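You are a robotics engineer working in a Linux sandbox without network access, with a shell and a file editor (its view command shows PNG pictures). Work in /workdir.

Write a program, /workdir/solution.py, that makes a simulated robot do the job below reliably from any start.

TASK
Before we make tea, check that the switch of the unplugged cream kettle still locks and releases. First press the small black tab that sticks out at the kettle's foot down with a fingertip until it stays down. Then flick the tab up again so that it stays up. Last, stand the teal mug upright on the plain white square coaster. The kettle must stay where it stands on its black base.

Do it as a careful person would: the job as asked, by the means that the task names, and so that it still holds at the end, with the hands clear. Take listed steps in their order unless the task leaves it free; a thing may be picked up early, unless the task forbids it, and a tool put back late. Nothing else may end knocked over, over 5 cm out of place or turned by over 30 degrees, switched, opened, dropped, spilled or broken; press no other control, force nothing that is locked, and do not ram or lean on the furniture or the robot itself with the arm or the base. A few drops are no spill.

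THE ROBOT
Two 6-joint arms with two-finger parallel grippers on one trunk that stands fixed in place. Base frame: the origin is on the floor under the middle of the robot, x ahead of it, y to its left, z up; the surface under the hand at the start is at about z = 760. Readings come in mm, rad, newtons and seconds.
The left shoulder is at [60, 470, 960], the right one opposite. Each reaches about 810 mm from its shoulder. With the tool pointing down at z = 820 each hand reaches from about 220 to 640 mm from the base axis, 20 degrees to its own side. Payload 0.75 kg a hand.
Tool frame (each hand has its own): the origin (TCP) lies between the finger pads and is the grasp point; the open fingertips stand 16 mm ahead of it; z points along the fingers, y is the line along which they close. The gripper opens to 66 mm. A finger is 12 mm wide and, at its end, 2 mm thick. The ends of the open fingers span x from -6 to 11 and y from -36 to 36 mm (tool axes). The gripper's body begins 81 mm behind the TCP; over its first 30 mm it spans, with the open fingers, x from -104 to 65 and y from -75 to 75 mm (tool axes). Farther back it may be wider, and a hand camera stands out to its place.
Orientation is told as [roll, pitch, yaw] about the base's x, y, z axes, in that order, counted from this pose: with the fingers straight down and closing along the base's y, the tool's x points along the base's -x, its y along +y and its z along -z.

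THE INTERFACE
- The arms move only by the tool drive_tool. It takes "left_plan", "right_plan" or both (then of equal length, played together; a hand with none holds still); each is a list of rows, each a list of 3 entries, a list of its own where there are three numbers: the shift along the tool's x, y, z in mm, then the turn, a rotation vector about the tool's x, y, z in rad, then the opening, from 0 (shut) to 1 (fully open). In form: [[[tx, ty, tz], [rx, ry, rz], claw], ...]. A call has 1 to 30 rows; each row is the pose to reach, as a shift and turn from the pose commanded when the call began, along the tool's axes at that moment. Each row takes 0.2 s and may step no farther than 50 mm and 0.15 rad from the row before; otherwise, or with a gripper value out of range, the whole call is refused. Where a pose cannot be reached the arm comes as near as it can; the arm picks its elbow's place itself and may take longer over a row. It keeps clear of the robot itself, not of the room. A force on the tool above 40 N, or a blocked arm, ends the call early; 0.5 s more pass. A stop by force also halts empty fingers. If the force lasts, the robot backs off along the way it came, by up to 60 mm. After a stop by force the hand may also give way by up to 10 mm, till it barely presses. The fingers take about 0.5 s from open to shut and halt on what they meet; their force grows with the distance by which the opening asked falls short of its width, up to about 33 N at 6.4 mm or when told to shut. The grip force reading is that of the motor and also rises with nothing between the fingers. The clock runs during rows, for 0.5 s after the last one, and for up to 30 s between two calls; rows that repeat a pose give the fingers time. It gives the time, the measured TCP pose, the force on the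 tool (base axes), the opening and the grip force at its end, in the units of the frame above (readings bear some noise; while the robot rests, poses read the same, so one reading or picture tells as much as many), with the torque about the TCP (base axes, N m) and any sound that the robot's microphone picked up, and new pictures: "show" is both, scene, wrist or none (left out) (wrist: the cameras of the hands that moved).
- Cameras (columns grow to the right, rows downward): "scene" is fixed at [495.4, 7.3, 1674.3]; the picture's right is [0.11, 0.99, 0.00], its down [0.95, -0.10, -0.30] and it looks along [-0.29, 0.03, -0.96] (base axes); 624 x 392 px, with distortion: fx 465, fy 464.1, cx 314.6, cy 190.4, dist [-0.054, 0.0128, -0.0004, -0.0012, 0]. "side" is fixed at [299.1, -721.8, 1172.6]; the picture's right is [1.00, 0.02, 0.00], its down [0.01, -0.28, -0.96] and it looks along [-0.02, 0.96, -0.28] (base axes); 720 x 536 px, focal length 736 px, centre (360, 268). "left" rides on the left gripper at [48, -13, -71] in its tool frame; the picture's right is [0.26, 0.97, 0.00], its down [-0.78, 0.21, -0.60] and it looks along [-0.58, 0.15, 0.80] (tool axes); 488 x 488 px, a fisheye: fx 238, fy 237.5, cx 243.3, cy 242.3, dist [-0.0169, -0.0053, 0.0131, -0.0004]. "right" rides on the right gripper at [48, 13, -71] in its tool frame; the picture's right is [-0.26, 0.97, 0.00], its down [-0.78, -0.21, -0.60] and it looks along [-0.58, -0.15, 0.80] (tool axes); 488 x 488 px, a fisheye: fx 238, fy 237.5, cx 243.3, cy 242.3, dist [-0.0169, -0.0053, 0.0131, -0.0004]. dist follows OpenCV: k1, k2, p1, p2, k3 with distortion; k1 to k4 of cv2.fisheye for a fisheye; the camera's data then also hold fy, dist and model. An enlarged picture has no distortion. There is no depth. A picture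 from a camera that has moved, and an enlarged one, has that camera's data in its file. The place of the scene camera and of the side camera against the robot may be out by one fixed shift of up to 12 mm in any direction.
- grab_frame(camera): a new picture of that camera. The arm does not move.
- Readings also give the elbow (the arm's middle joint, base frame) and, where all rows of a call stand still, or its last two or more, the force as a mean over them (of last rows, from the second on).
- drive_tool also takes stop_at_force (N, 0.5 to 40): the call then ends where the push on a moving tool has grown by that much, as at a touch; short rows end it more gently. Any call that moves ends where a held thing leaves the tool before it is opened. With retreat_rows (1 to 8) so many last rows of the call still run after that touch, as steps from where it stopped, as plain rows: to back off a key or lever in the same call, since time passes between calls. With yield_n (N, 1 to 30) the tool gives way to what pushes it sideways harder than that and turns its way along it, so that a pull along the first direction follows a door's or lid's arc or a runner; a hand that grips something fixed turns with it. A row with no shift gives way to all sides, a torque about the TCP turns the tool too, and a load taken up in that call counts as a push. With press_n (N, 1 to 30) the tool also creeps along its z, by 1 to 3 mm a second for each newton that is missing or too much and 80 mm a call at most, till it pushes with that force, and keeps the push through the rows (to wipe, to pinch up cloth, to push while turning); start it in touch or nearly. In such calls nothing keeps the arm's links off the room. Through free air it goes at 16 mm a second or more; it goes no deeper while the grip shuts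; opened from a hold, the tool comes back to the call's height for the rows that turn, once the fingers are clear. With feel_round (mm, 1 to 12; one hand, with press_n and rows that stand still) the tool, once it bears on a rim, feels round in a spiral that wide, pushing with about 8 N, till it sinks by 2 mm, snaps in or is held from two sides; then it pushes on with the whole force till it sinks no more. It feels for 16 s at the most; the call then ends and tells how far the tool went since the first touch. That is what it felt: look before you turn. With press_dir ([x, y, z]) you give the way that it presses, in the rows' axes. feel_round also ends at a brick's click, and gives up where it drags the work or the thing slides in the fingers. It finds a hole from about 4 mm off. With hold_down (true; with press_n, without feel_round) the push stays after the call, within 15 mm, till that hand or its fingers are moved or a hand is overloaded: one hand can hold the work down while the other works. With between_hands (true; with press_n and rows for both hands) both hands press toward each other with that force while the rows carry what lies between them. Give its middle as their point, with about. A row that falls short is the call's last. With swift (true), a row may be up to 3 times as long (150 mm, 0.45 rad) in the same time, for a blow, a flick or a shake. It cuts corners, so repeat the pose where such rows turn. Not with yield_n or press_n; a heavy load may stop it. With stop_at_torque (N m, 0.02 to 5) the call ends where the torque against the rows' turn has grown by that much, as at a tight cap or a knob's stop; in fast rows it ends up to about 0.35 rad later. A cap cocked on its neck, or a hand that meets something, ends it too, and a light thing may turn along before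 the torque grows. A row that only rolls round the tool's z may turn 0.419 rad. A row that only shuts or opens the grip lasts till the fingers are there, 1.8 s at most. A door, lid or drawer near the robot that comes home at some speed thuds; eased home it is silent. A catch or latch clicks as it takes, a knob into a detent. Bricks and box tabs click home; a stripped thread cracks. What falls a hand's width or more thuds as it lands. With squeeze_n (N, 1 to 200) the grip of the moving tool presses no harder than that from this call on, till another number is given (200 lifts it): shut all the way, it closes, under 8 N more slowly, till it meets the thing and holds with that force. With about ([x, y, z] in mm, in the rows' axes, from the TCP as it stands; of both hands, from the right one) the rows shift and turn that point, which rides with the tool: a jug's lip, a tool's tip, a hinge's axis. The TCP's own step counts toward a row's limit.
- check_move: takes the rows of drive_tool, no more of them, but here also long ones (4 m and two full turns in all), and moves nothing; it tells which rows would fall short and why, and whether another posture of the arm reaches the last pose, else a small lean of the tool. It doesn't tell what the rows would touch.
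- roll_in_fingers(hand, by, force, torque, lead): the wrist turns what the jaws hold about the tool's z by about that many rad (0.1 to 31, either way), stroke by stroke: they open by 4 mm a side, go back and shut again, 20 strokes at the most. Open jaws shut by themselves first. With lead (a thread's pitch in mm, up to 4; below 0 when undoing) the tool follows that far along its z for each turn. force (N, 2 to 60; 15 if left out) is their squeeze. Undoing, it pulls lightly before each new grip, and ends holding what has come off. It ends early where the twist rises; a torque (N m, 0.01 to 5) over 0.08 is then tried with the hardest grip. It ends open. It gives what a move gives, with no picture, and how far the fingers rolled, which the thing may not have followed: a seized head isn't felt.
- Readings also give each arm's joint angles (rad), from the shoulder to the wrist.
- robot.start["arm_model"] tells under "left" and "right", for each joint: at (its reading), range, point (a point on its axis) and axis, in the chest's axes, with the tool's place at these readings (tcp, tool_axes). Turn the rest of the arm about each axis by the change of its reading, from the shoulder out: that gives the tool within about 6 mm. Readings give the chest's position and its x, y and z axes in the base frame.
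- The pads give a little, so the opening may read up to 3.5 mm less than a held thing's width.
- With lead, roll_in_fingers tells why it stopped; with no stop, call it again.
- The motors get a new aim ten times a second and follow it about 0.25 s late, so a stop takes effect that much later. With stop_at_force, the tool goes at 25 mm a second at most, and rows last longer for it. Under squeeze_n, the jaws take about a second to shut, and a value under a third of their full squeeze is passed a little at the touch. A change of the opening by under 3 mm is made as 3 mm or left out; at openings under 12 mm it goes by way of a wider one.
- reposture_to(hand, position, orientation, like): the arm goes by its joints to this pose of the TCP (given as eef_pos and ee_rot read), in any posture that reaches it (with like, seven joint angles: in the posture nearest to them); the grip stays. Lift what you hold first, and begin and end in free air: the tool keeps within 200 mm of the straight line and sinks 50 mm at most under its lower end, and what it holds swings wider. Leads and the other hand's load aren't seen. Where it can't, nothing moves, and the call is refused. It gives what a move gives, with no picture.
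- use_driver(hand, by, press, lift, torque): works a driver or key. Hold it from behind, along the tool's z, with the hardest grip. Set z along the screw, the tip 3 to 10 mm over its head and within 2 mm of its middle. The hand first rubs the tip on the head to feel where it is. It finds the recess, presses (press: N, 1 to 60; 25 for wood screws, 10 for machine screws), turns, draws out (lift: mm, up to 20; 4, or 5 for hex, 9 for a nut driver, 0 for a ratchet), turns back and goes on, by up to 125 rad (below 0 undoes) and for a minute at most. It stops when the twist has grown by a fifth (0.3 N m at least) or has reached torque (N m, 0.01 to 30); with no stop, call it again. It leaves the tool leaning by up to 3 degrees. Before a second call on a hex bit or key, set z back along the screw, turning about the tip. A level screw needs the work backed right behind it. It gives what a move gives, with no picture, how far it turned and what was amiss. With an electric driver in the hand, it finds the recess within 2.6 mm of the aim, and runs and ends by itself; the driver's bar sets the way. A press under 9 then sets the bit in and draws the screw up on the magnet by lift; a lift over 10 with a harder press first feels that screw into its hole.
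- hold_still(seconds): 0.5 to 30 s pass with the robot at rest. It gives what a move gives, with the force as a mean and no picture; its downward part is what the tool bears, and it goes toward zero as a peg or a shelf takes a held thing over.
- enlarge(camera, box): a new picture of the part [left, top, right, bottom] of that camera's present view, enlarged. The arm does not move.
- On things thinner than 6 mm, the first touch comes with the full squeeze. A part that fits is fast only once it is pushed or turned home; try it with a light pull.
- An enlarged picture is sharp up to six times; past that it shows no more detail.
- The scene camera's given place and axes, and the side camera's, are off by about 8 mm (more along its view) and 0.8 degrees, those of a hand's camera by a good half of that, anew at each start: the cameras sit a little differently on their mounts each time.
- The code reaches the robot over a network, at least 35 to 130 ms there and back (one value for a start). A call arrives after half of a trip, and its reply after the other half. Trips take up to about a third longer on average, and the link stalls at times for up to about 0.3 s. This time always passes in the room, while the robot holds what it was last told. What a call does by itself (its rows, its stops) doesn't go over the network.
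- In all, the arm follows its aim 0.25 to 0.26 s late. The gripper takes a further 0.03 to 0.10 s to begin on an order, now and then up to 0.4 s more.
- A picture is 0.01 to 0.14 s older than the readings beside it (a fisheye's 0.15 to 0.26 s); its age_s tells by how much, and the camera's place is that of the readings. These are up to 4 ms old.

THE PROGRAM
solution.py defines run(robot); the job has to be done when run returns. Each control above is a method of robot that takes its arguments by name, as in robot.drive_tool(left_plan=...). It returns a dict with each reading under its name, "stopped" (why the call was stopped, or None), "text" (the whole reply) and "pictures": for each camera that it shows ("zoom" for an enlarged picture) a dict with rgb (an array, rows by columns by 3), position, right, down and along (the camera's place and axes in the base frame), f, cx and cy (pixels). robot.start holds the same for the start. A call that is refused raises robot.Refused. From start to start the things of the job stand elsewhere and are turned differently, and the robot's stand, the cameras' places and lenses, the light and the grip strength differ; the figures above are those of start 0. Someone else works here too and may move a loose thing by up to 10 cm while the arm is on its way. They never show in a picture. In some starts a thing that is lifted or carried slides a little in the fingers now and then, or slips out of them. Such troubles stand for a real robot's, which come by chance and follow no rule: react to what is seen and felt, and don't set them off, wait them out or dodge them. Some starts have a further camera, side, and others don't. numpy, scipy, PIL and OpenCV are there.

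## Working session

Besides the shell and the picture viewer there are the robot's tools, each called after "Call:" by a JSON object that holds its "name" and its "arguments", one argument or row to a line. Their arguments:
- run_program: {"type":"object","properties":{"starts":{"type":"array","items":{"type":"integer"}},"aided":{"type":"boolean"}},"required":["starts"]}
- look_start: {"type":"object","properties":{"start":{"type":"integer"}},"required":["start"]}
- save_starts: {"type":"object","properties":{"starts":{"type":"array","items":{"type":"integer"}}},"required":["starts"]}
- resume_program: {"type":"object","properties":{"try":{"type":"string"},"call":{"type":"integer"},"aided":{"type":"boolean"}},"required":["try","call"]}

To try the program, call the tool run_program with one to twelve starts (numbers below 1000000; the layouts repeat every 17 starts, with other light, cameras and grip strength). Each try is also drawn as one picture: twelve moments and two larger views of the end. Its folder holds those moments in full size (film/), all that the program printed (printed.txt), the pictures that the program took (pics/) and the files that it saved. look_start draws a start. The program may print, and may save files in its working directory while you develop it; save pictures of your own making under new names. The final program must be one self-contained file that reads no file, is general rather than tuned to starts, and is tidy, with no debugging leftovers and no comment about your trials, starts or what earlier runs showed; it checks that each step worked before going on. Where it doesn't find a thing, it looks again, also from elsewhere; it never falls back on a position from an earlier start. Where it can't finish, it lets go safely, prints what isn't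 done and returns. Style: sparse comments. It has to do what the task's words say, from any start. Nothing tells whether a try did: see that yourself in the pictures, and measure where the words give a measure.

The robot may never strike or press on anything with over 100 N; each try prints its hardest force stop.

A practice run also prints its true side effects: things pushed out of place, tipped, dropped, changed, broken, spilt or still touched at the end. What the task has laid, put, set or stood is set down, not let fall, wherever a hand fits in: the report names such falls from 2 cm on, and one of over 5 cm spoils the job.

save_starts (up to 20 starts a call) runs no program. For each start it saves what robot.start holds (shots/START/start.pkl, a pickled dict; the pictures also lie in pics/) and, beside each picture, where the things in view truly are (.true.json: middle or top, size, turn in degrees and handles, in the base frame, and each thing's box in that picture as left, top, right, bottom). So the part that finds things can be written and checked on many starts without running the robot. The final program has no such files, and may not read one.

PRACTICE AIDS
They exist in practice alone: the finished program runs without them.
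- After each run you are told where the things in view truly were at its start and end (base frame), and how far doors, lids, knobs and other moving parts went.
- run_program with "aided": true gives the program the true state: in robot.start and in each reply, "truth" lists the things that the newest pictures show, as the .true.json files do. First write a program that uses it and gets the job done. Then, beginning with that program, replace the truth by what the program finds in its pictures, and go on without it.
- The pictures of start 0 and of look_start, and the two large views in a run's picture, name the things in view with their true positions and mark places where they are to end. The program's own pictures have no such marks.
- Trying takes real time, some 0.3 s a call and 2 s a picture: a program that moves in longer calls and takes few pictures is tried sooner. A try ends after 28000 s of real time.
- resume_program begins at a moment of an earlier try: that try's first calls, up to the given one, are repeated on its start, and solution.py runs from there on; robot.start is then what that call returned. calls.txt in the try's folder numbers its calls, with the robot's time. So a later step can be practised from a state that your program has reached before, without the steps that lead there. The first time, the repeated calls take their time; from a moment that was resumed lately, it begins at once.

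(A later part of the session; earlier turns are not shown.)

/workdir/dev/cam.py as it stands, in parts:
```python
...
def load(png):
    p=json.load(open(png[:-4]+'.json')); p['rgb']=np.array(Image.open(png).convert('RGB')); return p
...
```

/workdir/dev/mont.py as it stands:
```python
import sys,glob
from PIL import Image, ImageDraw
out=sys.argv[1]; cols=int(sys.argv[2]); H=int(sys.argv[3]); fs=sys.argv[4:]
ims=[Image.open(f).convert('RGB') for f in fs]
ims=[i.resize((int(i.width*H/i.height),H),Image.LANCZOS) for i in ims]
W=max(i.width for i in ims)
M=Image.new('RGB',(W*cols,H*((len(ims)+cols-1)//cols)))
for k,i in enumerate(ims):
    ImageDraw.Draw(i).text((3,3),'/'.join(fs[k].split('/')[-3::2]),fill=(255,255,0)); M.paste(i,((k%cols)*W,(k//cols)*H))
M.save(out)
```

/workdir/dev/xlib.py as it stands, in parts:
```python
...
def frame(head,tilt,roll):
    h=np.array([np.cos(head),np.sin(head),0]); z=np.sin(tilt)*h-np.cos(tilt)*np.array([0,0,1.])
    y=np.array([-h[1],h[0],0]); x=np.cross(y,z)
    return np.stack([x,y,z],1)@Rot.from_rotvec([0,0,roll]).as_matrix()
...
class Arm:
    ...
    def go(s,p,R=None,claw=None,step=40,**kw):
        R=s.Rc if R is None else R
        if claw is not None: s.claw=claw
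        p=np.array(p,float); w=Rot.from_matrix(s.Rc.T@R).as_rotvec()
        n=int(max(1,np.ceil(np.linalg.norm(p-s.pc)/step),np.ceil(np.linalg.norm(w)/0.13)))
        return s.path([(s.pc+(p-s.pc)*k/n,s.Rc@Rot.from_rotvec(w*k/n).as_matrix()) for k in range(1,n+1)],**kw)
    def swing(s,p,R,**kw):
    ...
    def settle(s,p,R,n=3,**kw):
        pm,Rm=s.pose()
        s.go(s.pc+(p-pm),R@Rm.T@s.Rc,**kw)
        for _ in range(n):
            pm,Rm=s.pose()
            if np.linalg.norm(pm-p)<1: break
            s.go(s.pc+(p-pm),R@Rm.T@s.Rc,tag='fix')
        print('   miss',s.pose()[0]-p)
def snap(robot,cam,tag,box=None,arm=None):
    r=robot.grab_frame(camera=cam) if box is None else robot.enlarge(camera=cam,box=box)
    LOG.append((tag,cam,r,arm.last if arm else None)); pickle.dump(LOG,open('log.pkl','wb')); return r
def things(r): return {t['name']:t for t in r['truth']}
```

View /workdir/pics/a.png

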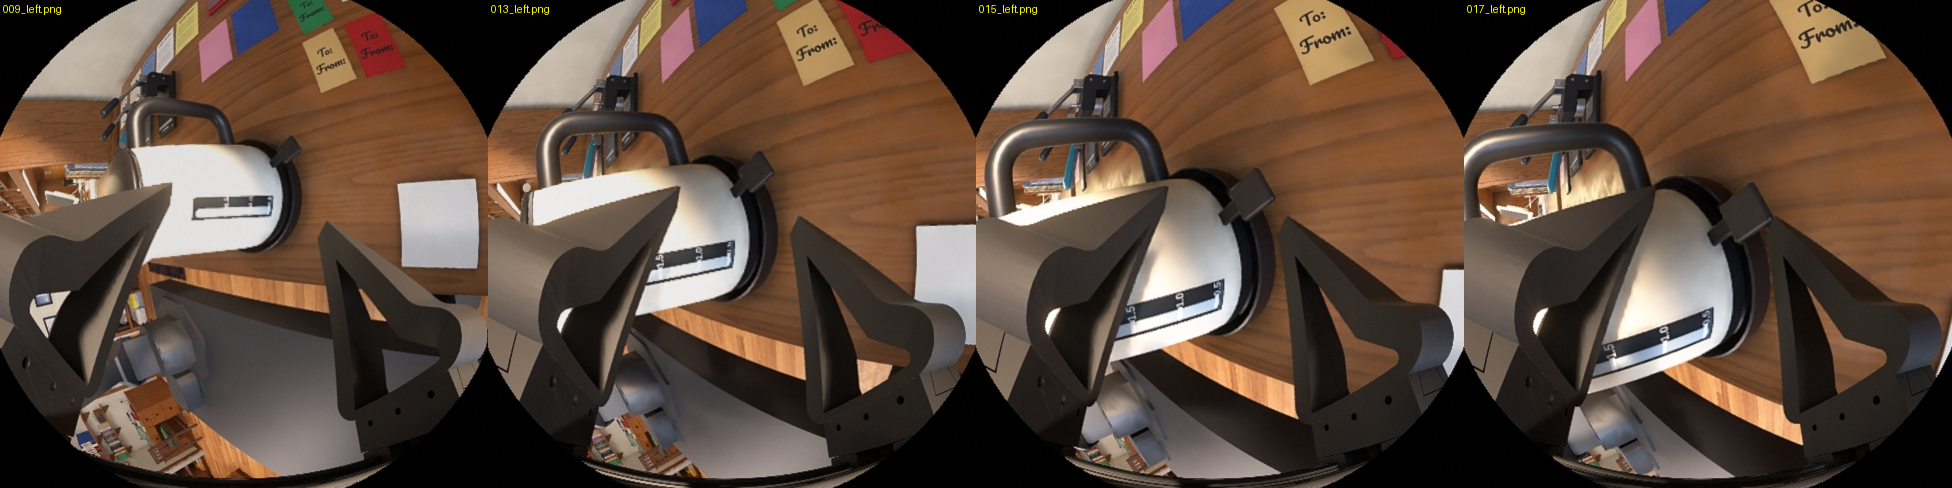

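```bash
cd /workdir/runs/003_start0/pics; python3 /workdir/dev/mont.py /workdir/pics/a.png 2 700 019_zoom.png 020_zoom.png 018_side.png 010_scene.png; python3 -c "
from PIL import Image
print(Image.open('019_zoom.png').size,Image.open('020_zoom.png').size)"
```

```text
(720, 536) (488, 488)
```

View /workdir/pics/a.png

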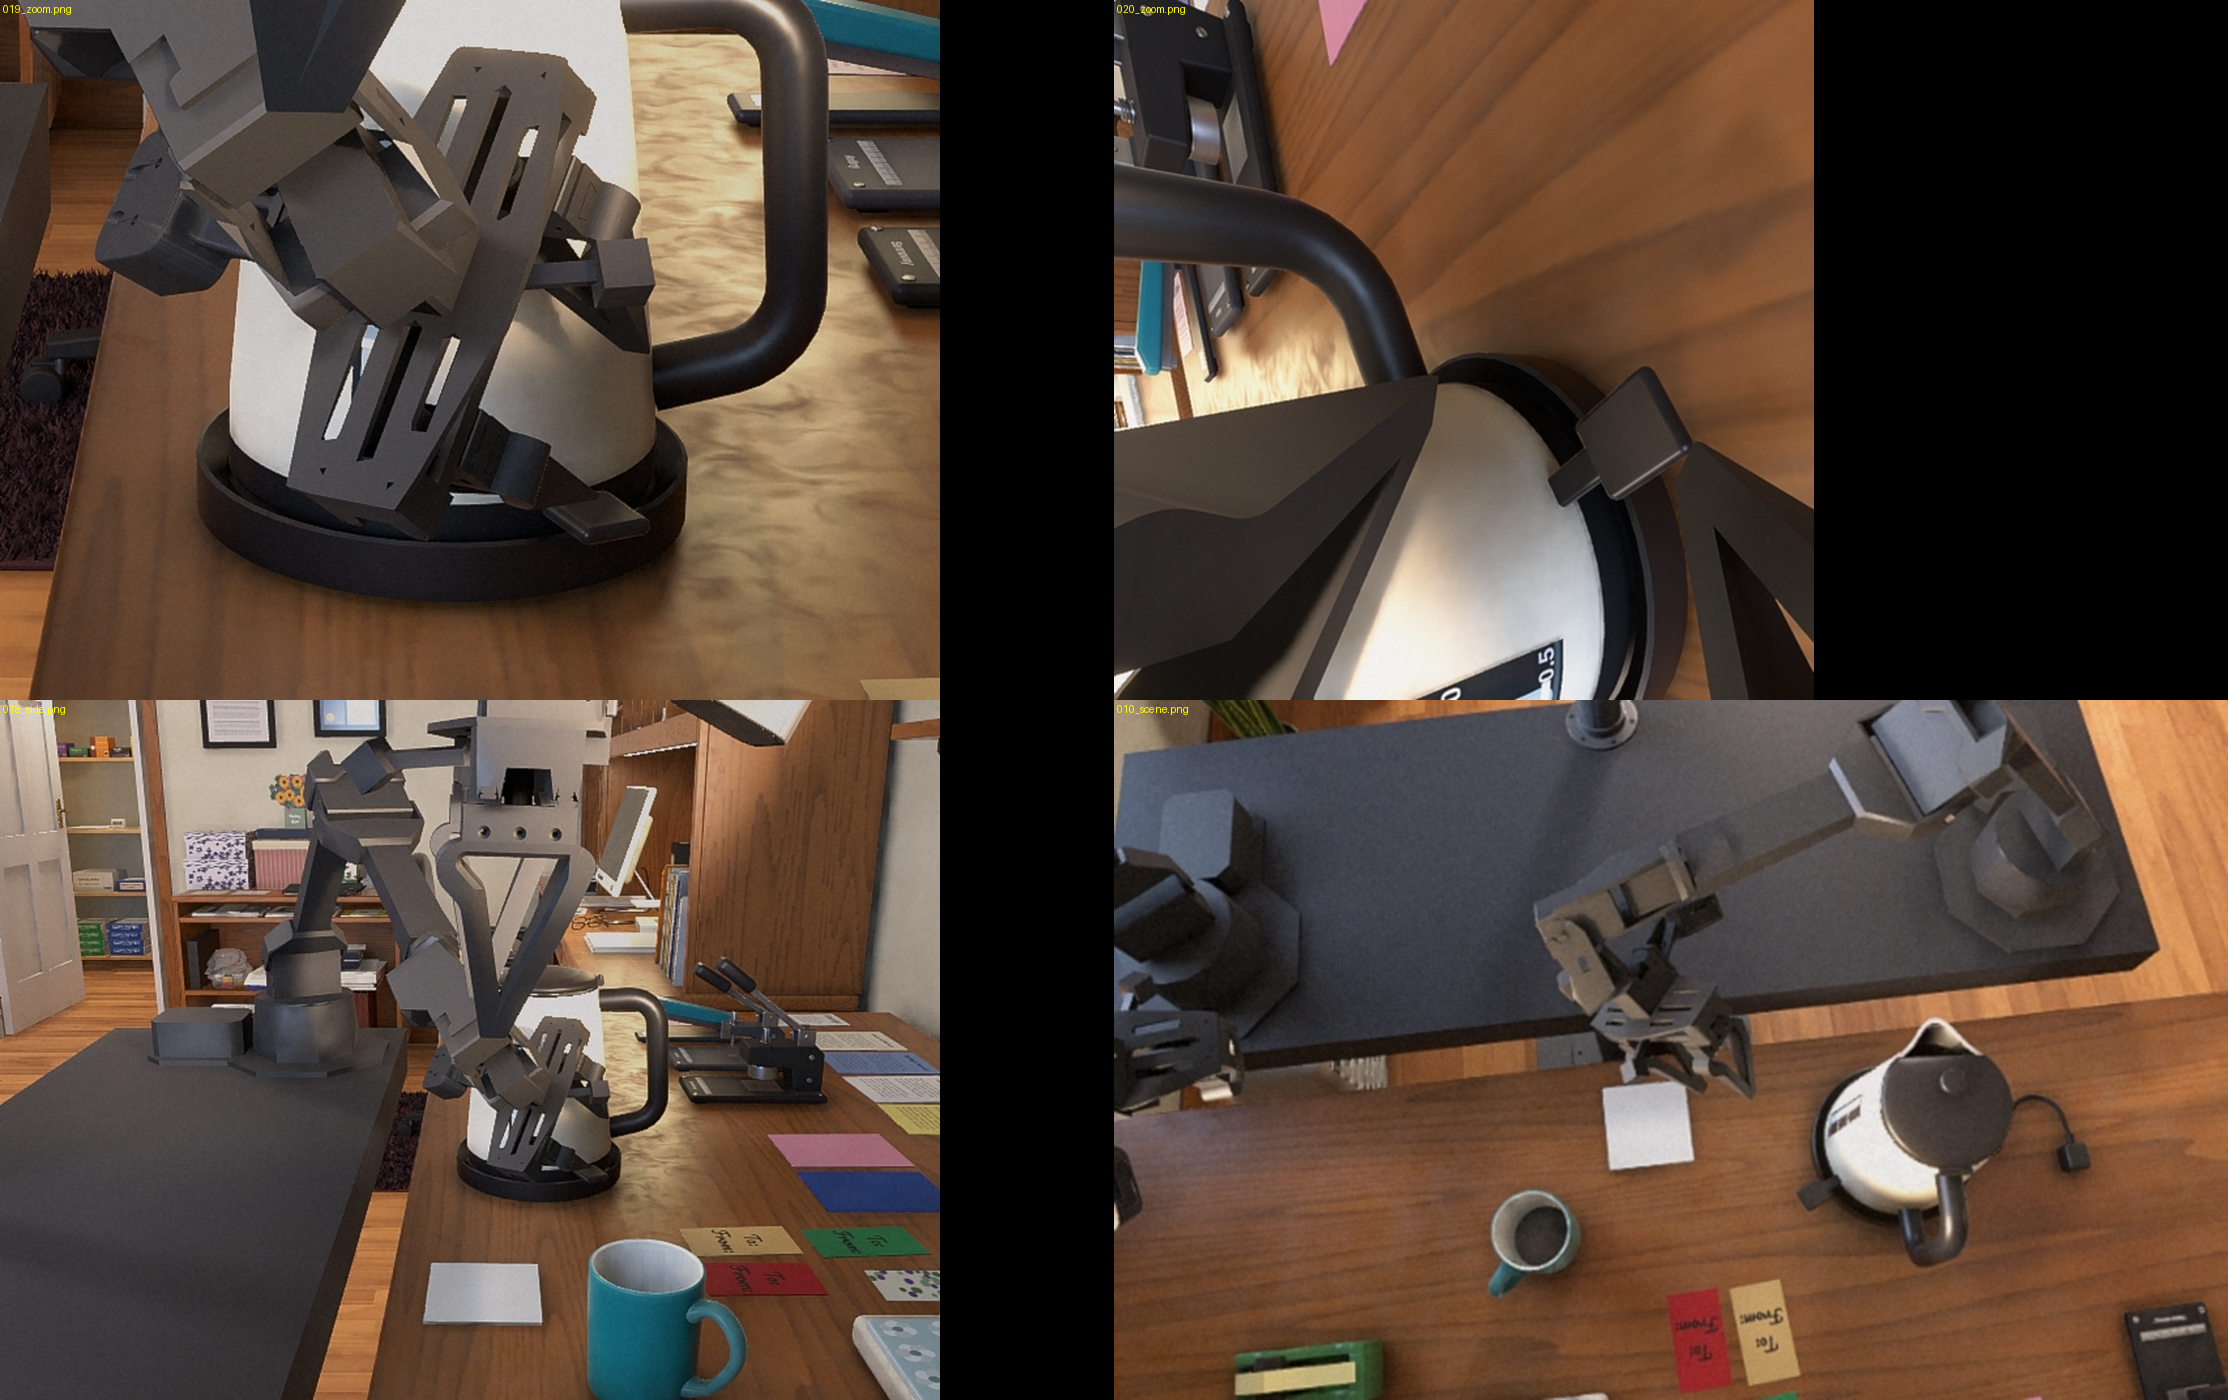

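```bash
cd /workdir; cat > dev/x2.py <<'E'
def run(robot):
    robot.start.update({k:v for k,v in robot.hold_still(seconds=0.5).items()})
    T=things(robot.start); K=np.array([350,270,771.])
    L=Arm(robot,'left')
    u=np.array([np.cos(rad(-65)),np.sin(rad(-65)),0]); tab=K+115*u; tab[2]=801
    R=frame(rad(50),rad(50),rad(-90)); sg=-np.sign(R[2,1]); off=np.array([0,sg*25,16.])
    Z=np.array([0,0,1.])
    L.settle(tab+15*Z-R@off,R,tag='above'); snap(robot,'left','above',arm=L)
    for i in range(14):
        L.go(L.pc-3*Z,tag=f'dn{i}')
        sw=things(L.last)['kettle switch']['now']
        if i%3==2: snap(robot,'left',f'dn{i}',arm=L)
        if sw>13.5:
            L.go(L.pc-3*Z,tag='more'); L.go(L.pc-3*Z,tag='more'); break
    snap(robot,'left','pressed',arm=L)
    L.go(L.pc+25*Z,tag='up'); snap(robot,'left','up',arm=L)
    L.settle(tab-R@off-50*R[:,2],R,tag='50'); snap(robot,'left','50',arm=L)
    snap(robot,'left','50z',[200,130,320,250],arm=L)
E
cat dev/xlib.py dev/x2.py > solution.py; tail -6 runs/003_start0/calls.txt
```

```text
13 16.6 s grab_frame
14 17.6 s drive_tool
15 17.7 s grab_frame
16 17.8 s grab_frame
17 17.9 s enlarge
18 18.1 s enlarge
```

Call:
{"name": "resume_program", "arguments": {
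  "try": "003_start0",
  "call": 13,
  "aided": true
}}

```text
start 0: the program ran to its end; ended at 38 s after 33 calls; force stops 0; side effects: none; picture: runs/004_start0/film.png
truly, at the start (base frame, mm): kettle switch middle [397.0, 169.0, 798.0], turned to 0.0 degrees (shut 0.0, open 14.0); mug middle [419.0, -135.0, 807.0], turned -41.0 degrees; blank coaster middle [292.0, 1.0, 762.0], turned 0.0 degrees; kettle lid middle [353.0, 270.0, 975.0], turned to -0.0 degrees (shut 0.0, open 82.0); kettle middle [381.0, 267.0, 874.0], turned -5.0 degrees; kettle base middle [350.0, 270.0, 771.0], turned -5.0 degrees; gift tag middle [530.0, 100.0, 761.0], turned -86.0 degrees; gift tag middle [530.0, 30.0, 761.0], turned -88.0 degrees; kettle cord middle [344.0, 423.0, 769.0]; kettle plug middle [390.0, 470.0, 774.0], turned -90.0 degrees; gift tag middle [645.0, 100.0, 761.0], turned -85.0 degrees; blank card middle [700.0, 215.0, 761.0], turned -89.0 degrees; blank card middle [700.0, 330.0, 761.0], turned -89.0 degrees; seal press lever middle [637.0, 530.0, 912.0], turned to -0.0 degrees (shut 0.0, open 38.0)
truly, at the end (base frame, mm): kettle switch middle [385.0, 167.0, 798.0], turned to 0.0 degrees (shut 0.0, open 14.0); mug middle [419.0, -135.0, 807.0], turned -41.0 degrees; blank coaster middle [292.0, 1.0, 762.0], turned 0.0 degrees; kettle middle [376.0, 266.0, 874.0], turned -9.0 degrees; kettle base middle [350.0, 270.0, 771.0], turned -5.0 degrees; kettle lid middle [349.0, 271.0, 975.0], turned to -0.0 degrees (shut 0.0, open 82.0); gift tag middle [530.0, 100.0, 761.0], turned -86.0 degrees; gift tag middle [530.0, 30.0, 761.0], turned -88.0 degrees; gift tag middle [645.0, 100.0, 761.0], turned -85.0 degrees; kettle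 cord middle [344.0, 423.0, 769.0]; kettle plug middle [390.0, 470.0, 774.0], turned -90.0 degrees; blank card middle [700.0, 215.0, 761.0], turned -89.0 degrees; bookmark middle [710.0, 20.0, 761.0], turned -90.0 degrees; tape dispenser middle [520.0, -380.0, 796.0], turned -90.0 degrees; blank card middle [700.0, 330.0, 761.0], turned -89.0 degrees; embosser plate middle [655.0, -170.0, 796.0], slid to 0.0 (shut 0.0, open 185.0)
truly, parts that move: kettle switch turns from 0 (shut) to 14 (open) degrees: 0 at the start, 0 to 0.2 on the way, 0 at the end; kettle lid turns from 0 (shut) to 82 (open) degrees: -0 at the start, -0 to -0 on the way, -0 at the end; seal press lever turns from 0 (shut) to 38 (open) degrees: -0 at the start, -0 to -0 on the way, -0 at the end; embosser plate slides from 0 (shut) to 185 (open) mm: 0 at the start, 0 to 0 on the way, 0 at the end
w=49.9 gf=0.0 stop=None sw=[0.0]
   miss [ 0.4  1.1 -1.7]
dn0    t=22.2 l p=[401.4 168.9 843.7] e=[ -0.4   5.  -13.4] er=[1.5 1.1 0.2] F=[  7.6 -12.4  -4.4] w=49.9 gf=0.0 stop=None sw=[0.0]
dn1    t=23.0 l p=[401.6 168.4 843.5] e=[ -0.2   4.5 -10.6] er=[1.3 0.9 0.3] F=[ 5.7 -9.2 -2.9] w=49.9 gf=0.1 stop=None sw=[0.0]
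dn2    t=23.8 l p=[401.9 167.5 842.9] e=[ 0.1  3.6 -8.2] er=[1.  0.8 0.2] F=[ 4.4 -7.  -0.5] w=49.9 gf=0.1 stop=None sw=[0.0]
dn3    t=24.8 l p=[402.3 167.3 842.3] e=[ 0.5  3.4 -5.8] er=[0.6 0.6 0.2] F=[ 4.8 -8.3  0.5] w=49.9 gf=0.0 stop=None sw=[0.0]
dn4    t=25.6 l p=[402.5 166.8 842. ] e=[ 0.7  2.9 -3.1] er=[0.3 0.4 0.3] F=[ 2.2 -4.2  2.5] w=49.9 gf=0.0 stop=None sw=[0.0]
dn5    t=26.4 l p=[402.6 166.3 841.3] e=[ 0.8  2.4 -0.8] er=[0.1 0.3 0.2] F=[-0.2  1.2  4.7] w=49.9 gf=0.0 stop=None sw=[0.0]
dn6    t=27.3 l p=[403.  165.7 839.5] e=[1.2 1.8 0.4] er=[0.1 0.2 0.2] F=[-1.   0.2  5.7] w=49.9 gf=0.0 stop=None sw=[0.0]
dn7    t=28.1 l p=[402.8 166.1 836.2] e=[1.  2.2 0.1] er=[0.1 0.3 0.2] F=[-2.1  3.   4.8] w=49.9 gf=0.1 stop=None sw=[0.0]
dn8    t=28.9 l p=[402.7 165.9 832.7] e=[ 0.9  2.  -0.4] er=[0.1 0.3 0.2] F=[-1.3  2.5  5.3] w=49.9 gf=0.0 stop=None sw=[0.0]
dn9    t=29.9 l p=[402.9 166.  830.4] e=[1.1 2.1 0.3] er=[0.  0.2 0.2] F=[-1.3  2.1  5.1] w=49.9 gf=0.0 stop=None sw=[0.1]
dn10   t=30.7 l p=[403.  165.3 827.4] e=[1.2 1.4 0.3] er=[-0.1  0.   0.2] F=[-0.9  1.6  3.4] w=49.9 gf=0.2 stop=None sw=[-0.0]
dn11   t=31.5 l p=[402.9 165.1 825.2] e=[1.1 1.2 1.1] er=[-0.1  0.   0.2] F=[ 0.2 -0.9  4.3] w=49.9 gf=0.1 stop=None sw=[0.2]
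dn12   t=32.5 l p=[402.7 165.5 821.8] e=[0.9 1.6 0.7] er=[ 0.  -0.   0.2] F=[ 0.8 -0.7  5.4] w=49.9 gf=0.0 stop=None sw=[0.0]
dn13   t=33.3 l p=[402.4 166.  818.2] e=[0.6 2.1 0.1] er=[0.2 0.2 0.2] F=[-1.9  2.3  5. ] w=49.9 gf=0.1 stop=None sw=[0.1]
up     t=34.2 l p=[399.6 166.  820.6] e=[ -2.2   2.1 -22.5] er=[ 1.1  0.9 -0.3] F=[  7.9 -14.6 -13.8] w=51.1 gf=3.0 stop=None sw=[-0.0]
50     t=35.5 l p=[378.3 144.  865.9] e=[ -0.3   6.8 -19.2] er=[2.2 1.1 0.1] F=[-0.9  3.6 -6.3] w=49.9 gf=0.1 stop=None sw=[0.0]
fix    t=36.3 l p=[376.3 139.3 867.1] e=[ -0.5   6.7 -14.7] er=[2.3 0.8 0.5] F=[-1.6  3.8 -3.7] w=49.9 gf=0.0 stop=None sw=[0.0]
fix    t=37.1 l p=[377.  136.7 865.3] e=[  0.1   4.1 -12. ] er=[1.6 0.7 0.4] F=[ 3.9 -7.4 -2.8] w=49.9 gf=0.1 stop=None sw=[0.0]
fix    t=37.9 l p=[376.3 137.7 863.9] e=[ -0.    2.4 -10.6] er=[1.2 0.8 0.3] F=[  5.6 -12.9  -2.2] w=49.9 gf=0.0 stop=None sw=[0.0]
   miss [-0.1 -1.7  1.3]
```

```bash
cd /workdir/runs/004_start0; head -14 printed.txt; ls pics/*.png | wc -l; cd pics; python3 /workdir/dev/mont.py /workdir/pics/a.png 4 488 $(ls 0[0-9][0-9]_left.png | tail -8)
```

```text
above  t=18.8 l p=[399.6 169.3 841.2] e=[-1.5  0.6 -4.2] er=[0.6 0.3 0.2] F=[ 3.4 -8.4  0.9] w=49.9 gf=0.0 stop=None sw=[0.0]
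fix    t=19.6 l p=[401.6 170.8 840.4] e=[-0.9  2.7 -9.3] er=[1.3 0.6 0.2] F=[  3.9 -10.5  -2.2] w=49.9 gf=0.1 stop=None sw=[0.0]
fix    t=20.4 l p=[401.2 170.8 840. ] e=[ -0.8   4.8 -14.7] er=[1.9 1.  0.3] F=[  8.  -14.4  -5.6] w=49.9 gf=0.0 stop=None sw=[0.0]
fix    t=21.2 l p=[401.5 169.8 843.7] e=[ -0.3   5.9 -16.4] er=[1.8 1.2 0.2] F=[  9.8 -15.6  -7.6] w=49.9 gf=0.0 stop=None sw=[0.0]
   miss [ 0.4  1.1 -1.7]
dn0    t=22.2 l p=[401.4 168.9 843.7] e=[ -0.4   5.  -13.4] er=[1.5 1.1 0.2] F=[  7.6 -12.4  -4.4] w=49.9 gf=0.0 stop=None sw=[0.0]
dn1    t=23.0 l p=[401.6 168.4 843.5] e=[ -0.2   4.5 -10.6] er=[1.3 0.9 0.3] F=[ 5.7 -9.2 -2.9] w=49.9 gf=0.1 stop=None sw=[0.0]
dn2    t=23.8 l p=[401.9 167.5 842.9] e=[ 0.1  3.6 -8.2] er=[1.  0.8 0.2] F=[ 4.4 -7.  -0.5] w=49.9 gf=0.1 stop=None sw=[0.0]
dn3    t=24.8 l p=[402.3 167.3 842.3] e=[ 0.5  3.4 -5.8] er=[0.6 0.6 0.2] F=[ 4.8 -8.3  0.5] w=49.9 gf=0.0 stop=None sw=[0.0]
dn4    t=25.6 l p=[402.5 166.8 842. ] e=[ 0.7  2.9 -3.1] er=[0.3 0.4 0.3] F=[ 2.2 -4.2  2.5] w=49.9 gf=0.0 stop=None sw=[0.0]
dn5    t=26.4 l p=[402.6 166.3 841.3] e=[ 0.8  2.4 -0.8] er=[0.1 0.3 0.2] F=[-0.2  1.2  4.7] w=49.9 gf=0.0 stop=None sw=[0.0]
dn6    t=27.3 l p=[403.  165.7 839.5] e=[1.2 1.8 0.4] er=[0.1 0.2 0.2] F=[-1.   0.2  5.7] w=49.9 gf=0.0 stop=None sw=[0.0]
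dn7    t=28.1 l p=[402.8 166.1 836.2] e=[1.  2.2 0.1] er=[0.1 0.3 0.2] F=[-2.1  3.   4.8] w=49.9 gf=0.1 stop=None sw=[0.0]
dn8    t=28.9 l p=[402.7 165.9 832.7] e=[ 0.9  2.  -0.4] er=[0.1 0.3 0.2] F=[-1.3  2.5  5.3] w=49.9 gf=0.0 stop=None sw=[0.0]
10
```

View /workdir/pics/a.png

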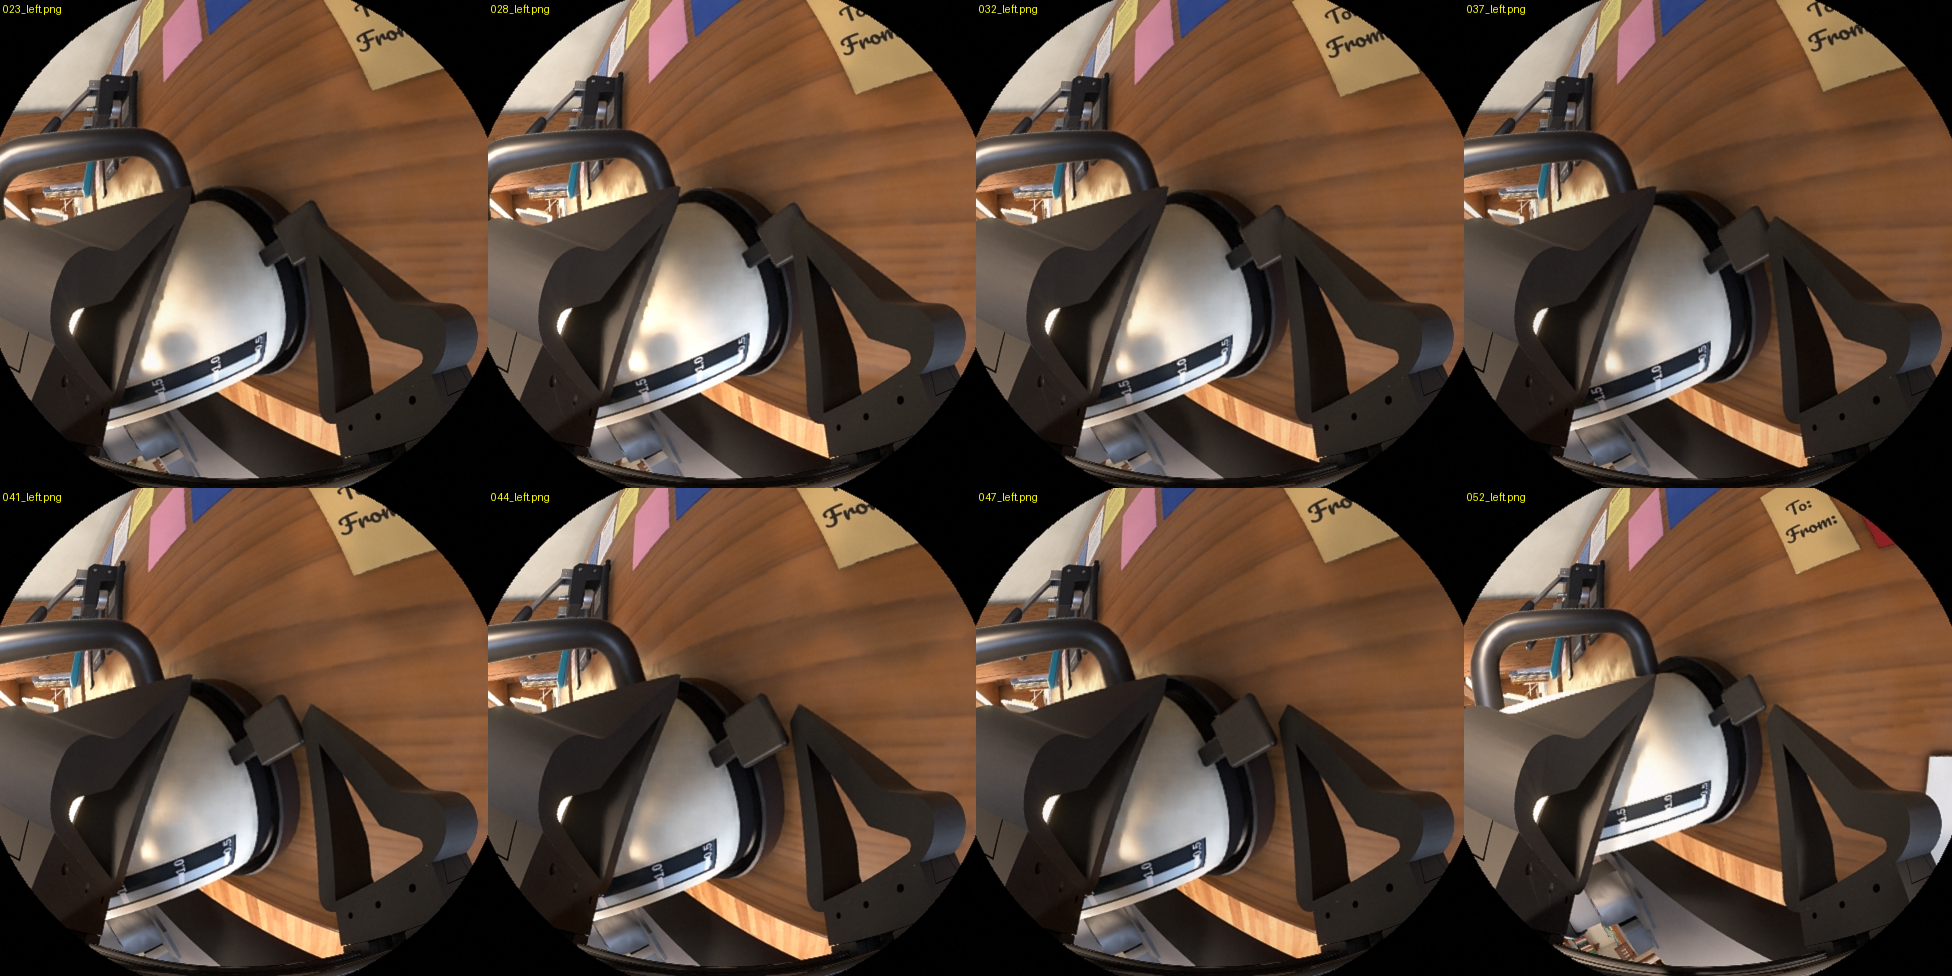

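```bash
cd /workdir; cat > dev/x3.py <<'E'
def run(robot):
    L=Arm(robot,'left'); Rr=Arm(robot,'right'); D=[]
    def rec(A): D.append((A.h,A.pc.copy(),A.Rc.copy(),{k:v for k,v in A.last.items() if k not in('pictures',)}))
    rng=np.random.default_rng(1)
    rec(L); rec(Rr)
    L.go([L.pc[0],L.pc[1],1090]); rec(L)
    Rr.go([300,-330,1050]); rec(Rr)
    for c in (1,.75,.4,0):
        Rr.go(Rr.pc,claw=c,hold=3); snap(robot,'right',f'c{c}',arm=Rr)
        if c in(1,0): snap(robot,'right',f'z{c}',[140,110,360,330],arm=Rr)
    for i in range(14):
        Rr.go(np.array([330,-200,1000])+rng.uniform(-25,25,3),frame(rad(45),rad(15),0)@Rot.from_rotvec(rng.uniform(-.08,.08,3)).as_matrix(),claw=1); rec(Rr)
    Rr.go([300,-330,1050]); rec(Rr)
    L.go([300,60,1090]); rec(L)
    R=frame(rad(50),rad(50),rad(-90))
    L.swing([300,20,950],R); rec(L)
    for i in range(16):
        L.go(np.array([300,10,940])+rng.uniform(-20,20,3),R@Rot.from_rotvec(rng.uniform(-.06,.06,3)).as_matrix()); rec(L)
    L.go([300,0,980],R)
    L.swing([300,0,1000],frame(0,0,0))
    for c in (1,.75,.4,0):
        L.go(L.pc,claw=c,hold=3); snap(robot,'left',f'c{c}',arm=L)
        if c in(1,0): snap(robot,'left',f'z{c}',[130,110,350,330],arm=L)
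    pickle.dump((D,robot.start['arm_model']),open('fr.pkl','wb'))
E
cat dev/xlib.py dev/x3.py > solution.py; python3 - <<'E'
import pickle
for tag,cam,r,l in pickle.load(open('/workdir/runs/004_start0/log.pkl','rb')):
    T={t['name']:t for t in r['truth']}
    print(tag,T['kettle']['centre'],T['kettle']['yaw'],T['kettle switch']['centre'],T['kettle switch']['pivot'],l['left_eef_pos'])
E
```

```text
above [381.0, 267.0, 874.0] -5.0 [397.0, 169.0, 798.0] [380.0, 204.0, 798.0] [401.5, 169.8, 843.7]
dn2 [381.0, 267.0, 874.0] -5.0 [397.0, 169.0, 798.0] [380.0, 204.0, 798.0] [401.9, 167.5, 842.9]
dn5 [381.0, 267.0, 874.0] -5.0 [397.0, 169.0, 798.0] [380.0, 204.0, 798.0] [402.6, 166.3, 841.3]
dn8 [381.0, 267.0, 874.0] -5.0 [397.0, 169.0, 798.0] [380.0, 204.0, 798.0] [402.7, 165.9, 832.7]
dn11 [381.0, 267.0, 874.0] -5.0 [397.0, 169.0, 798.0] [380.0, 204.0, 798.0] [402.9, 165.1, 825.2]
pressed [381.0, 267.0, 874.0] -5.0 [397.0, 169.0, 798.0] [380.0, 205.0, 798.0] [402.4, 166.0, 818.2]
up [380.0, 269.0, 875.0] -6.0 [394.0, 169.0, 801.0] [378.0, 205.0, 800.0] [399.6, 166.0, 820.6]
50 [376.0, 266.0, 874.0] -9.0 [385.0, 167.0, 798.0] [371.0, 204.0, 798.0] [376.3, 137.7, 863.9]
50z [376.0, 266.0, 874.0] -9.0 [385.0, 167.0, 798.0] [371.0, 204.0, 798.0] [376.3, 137.7, 863.9]
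```

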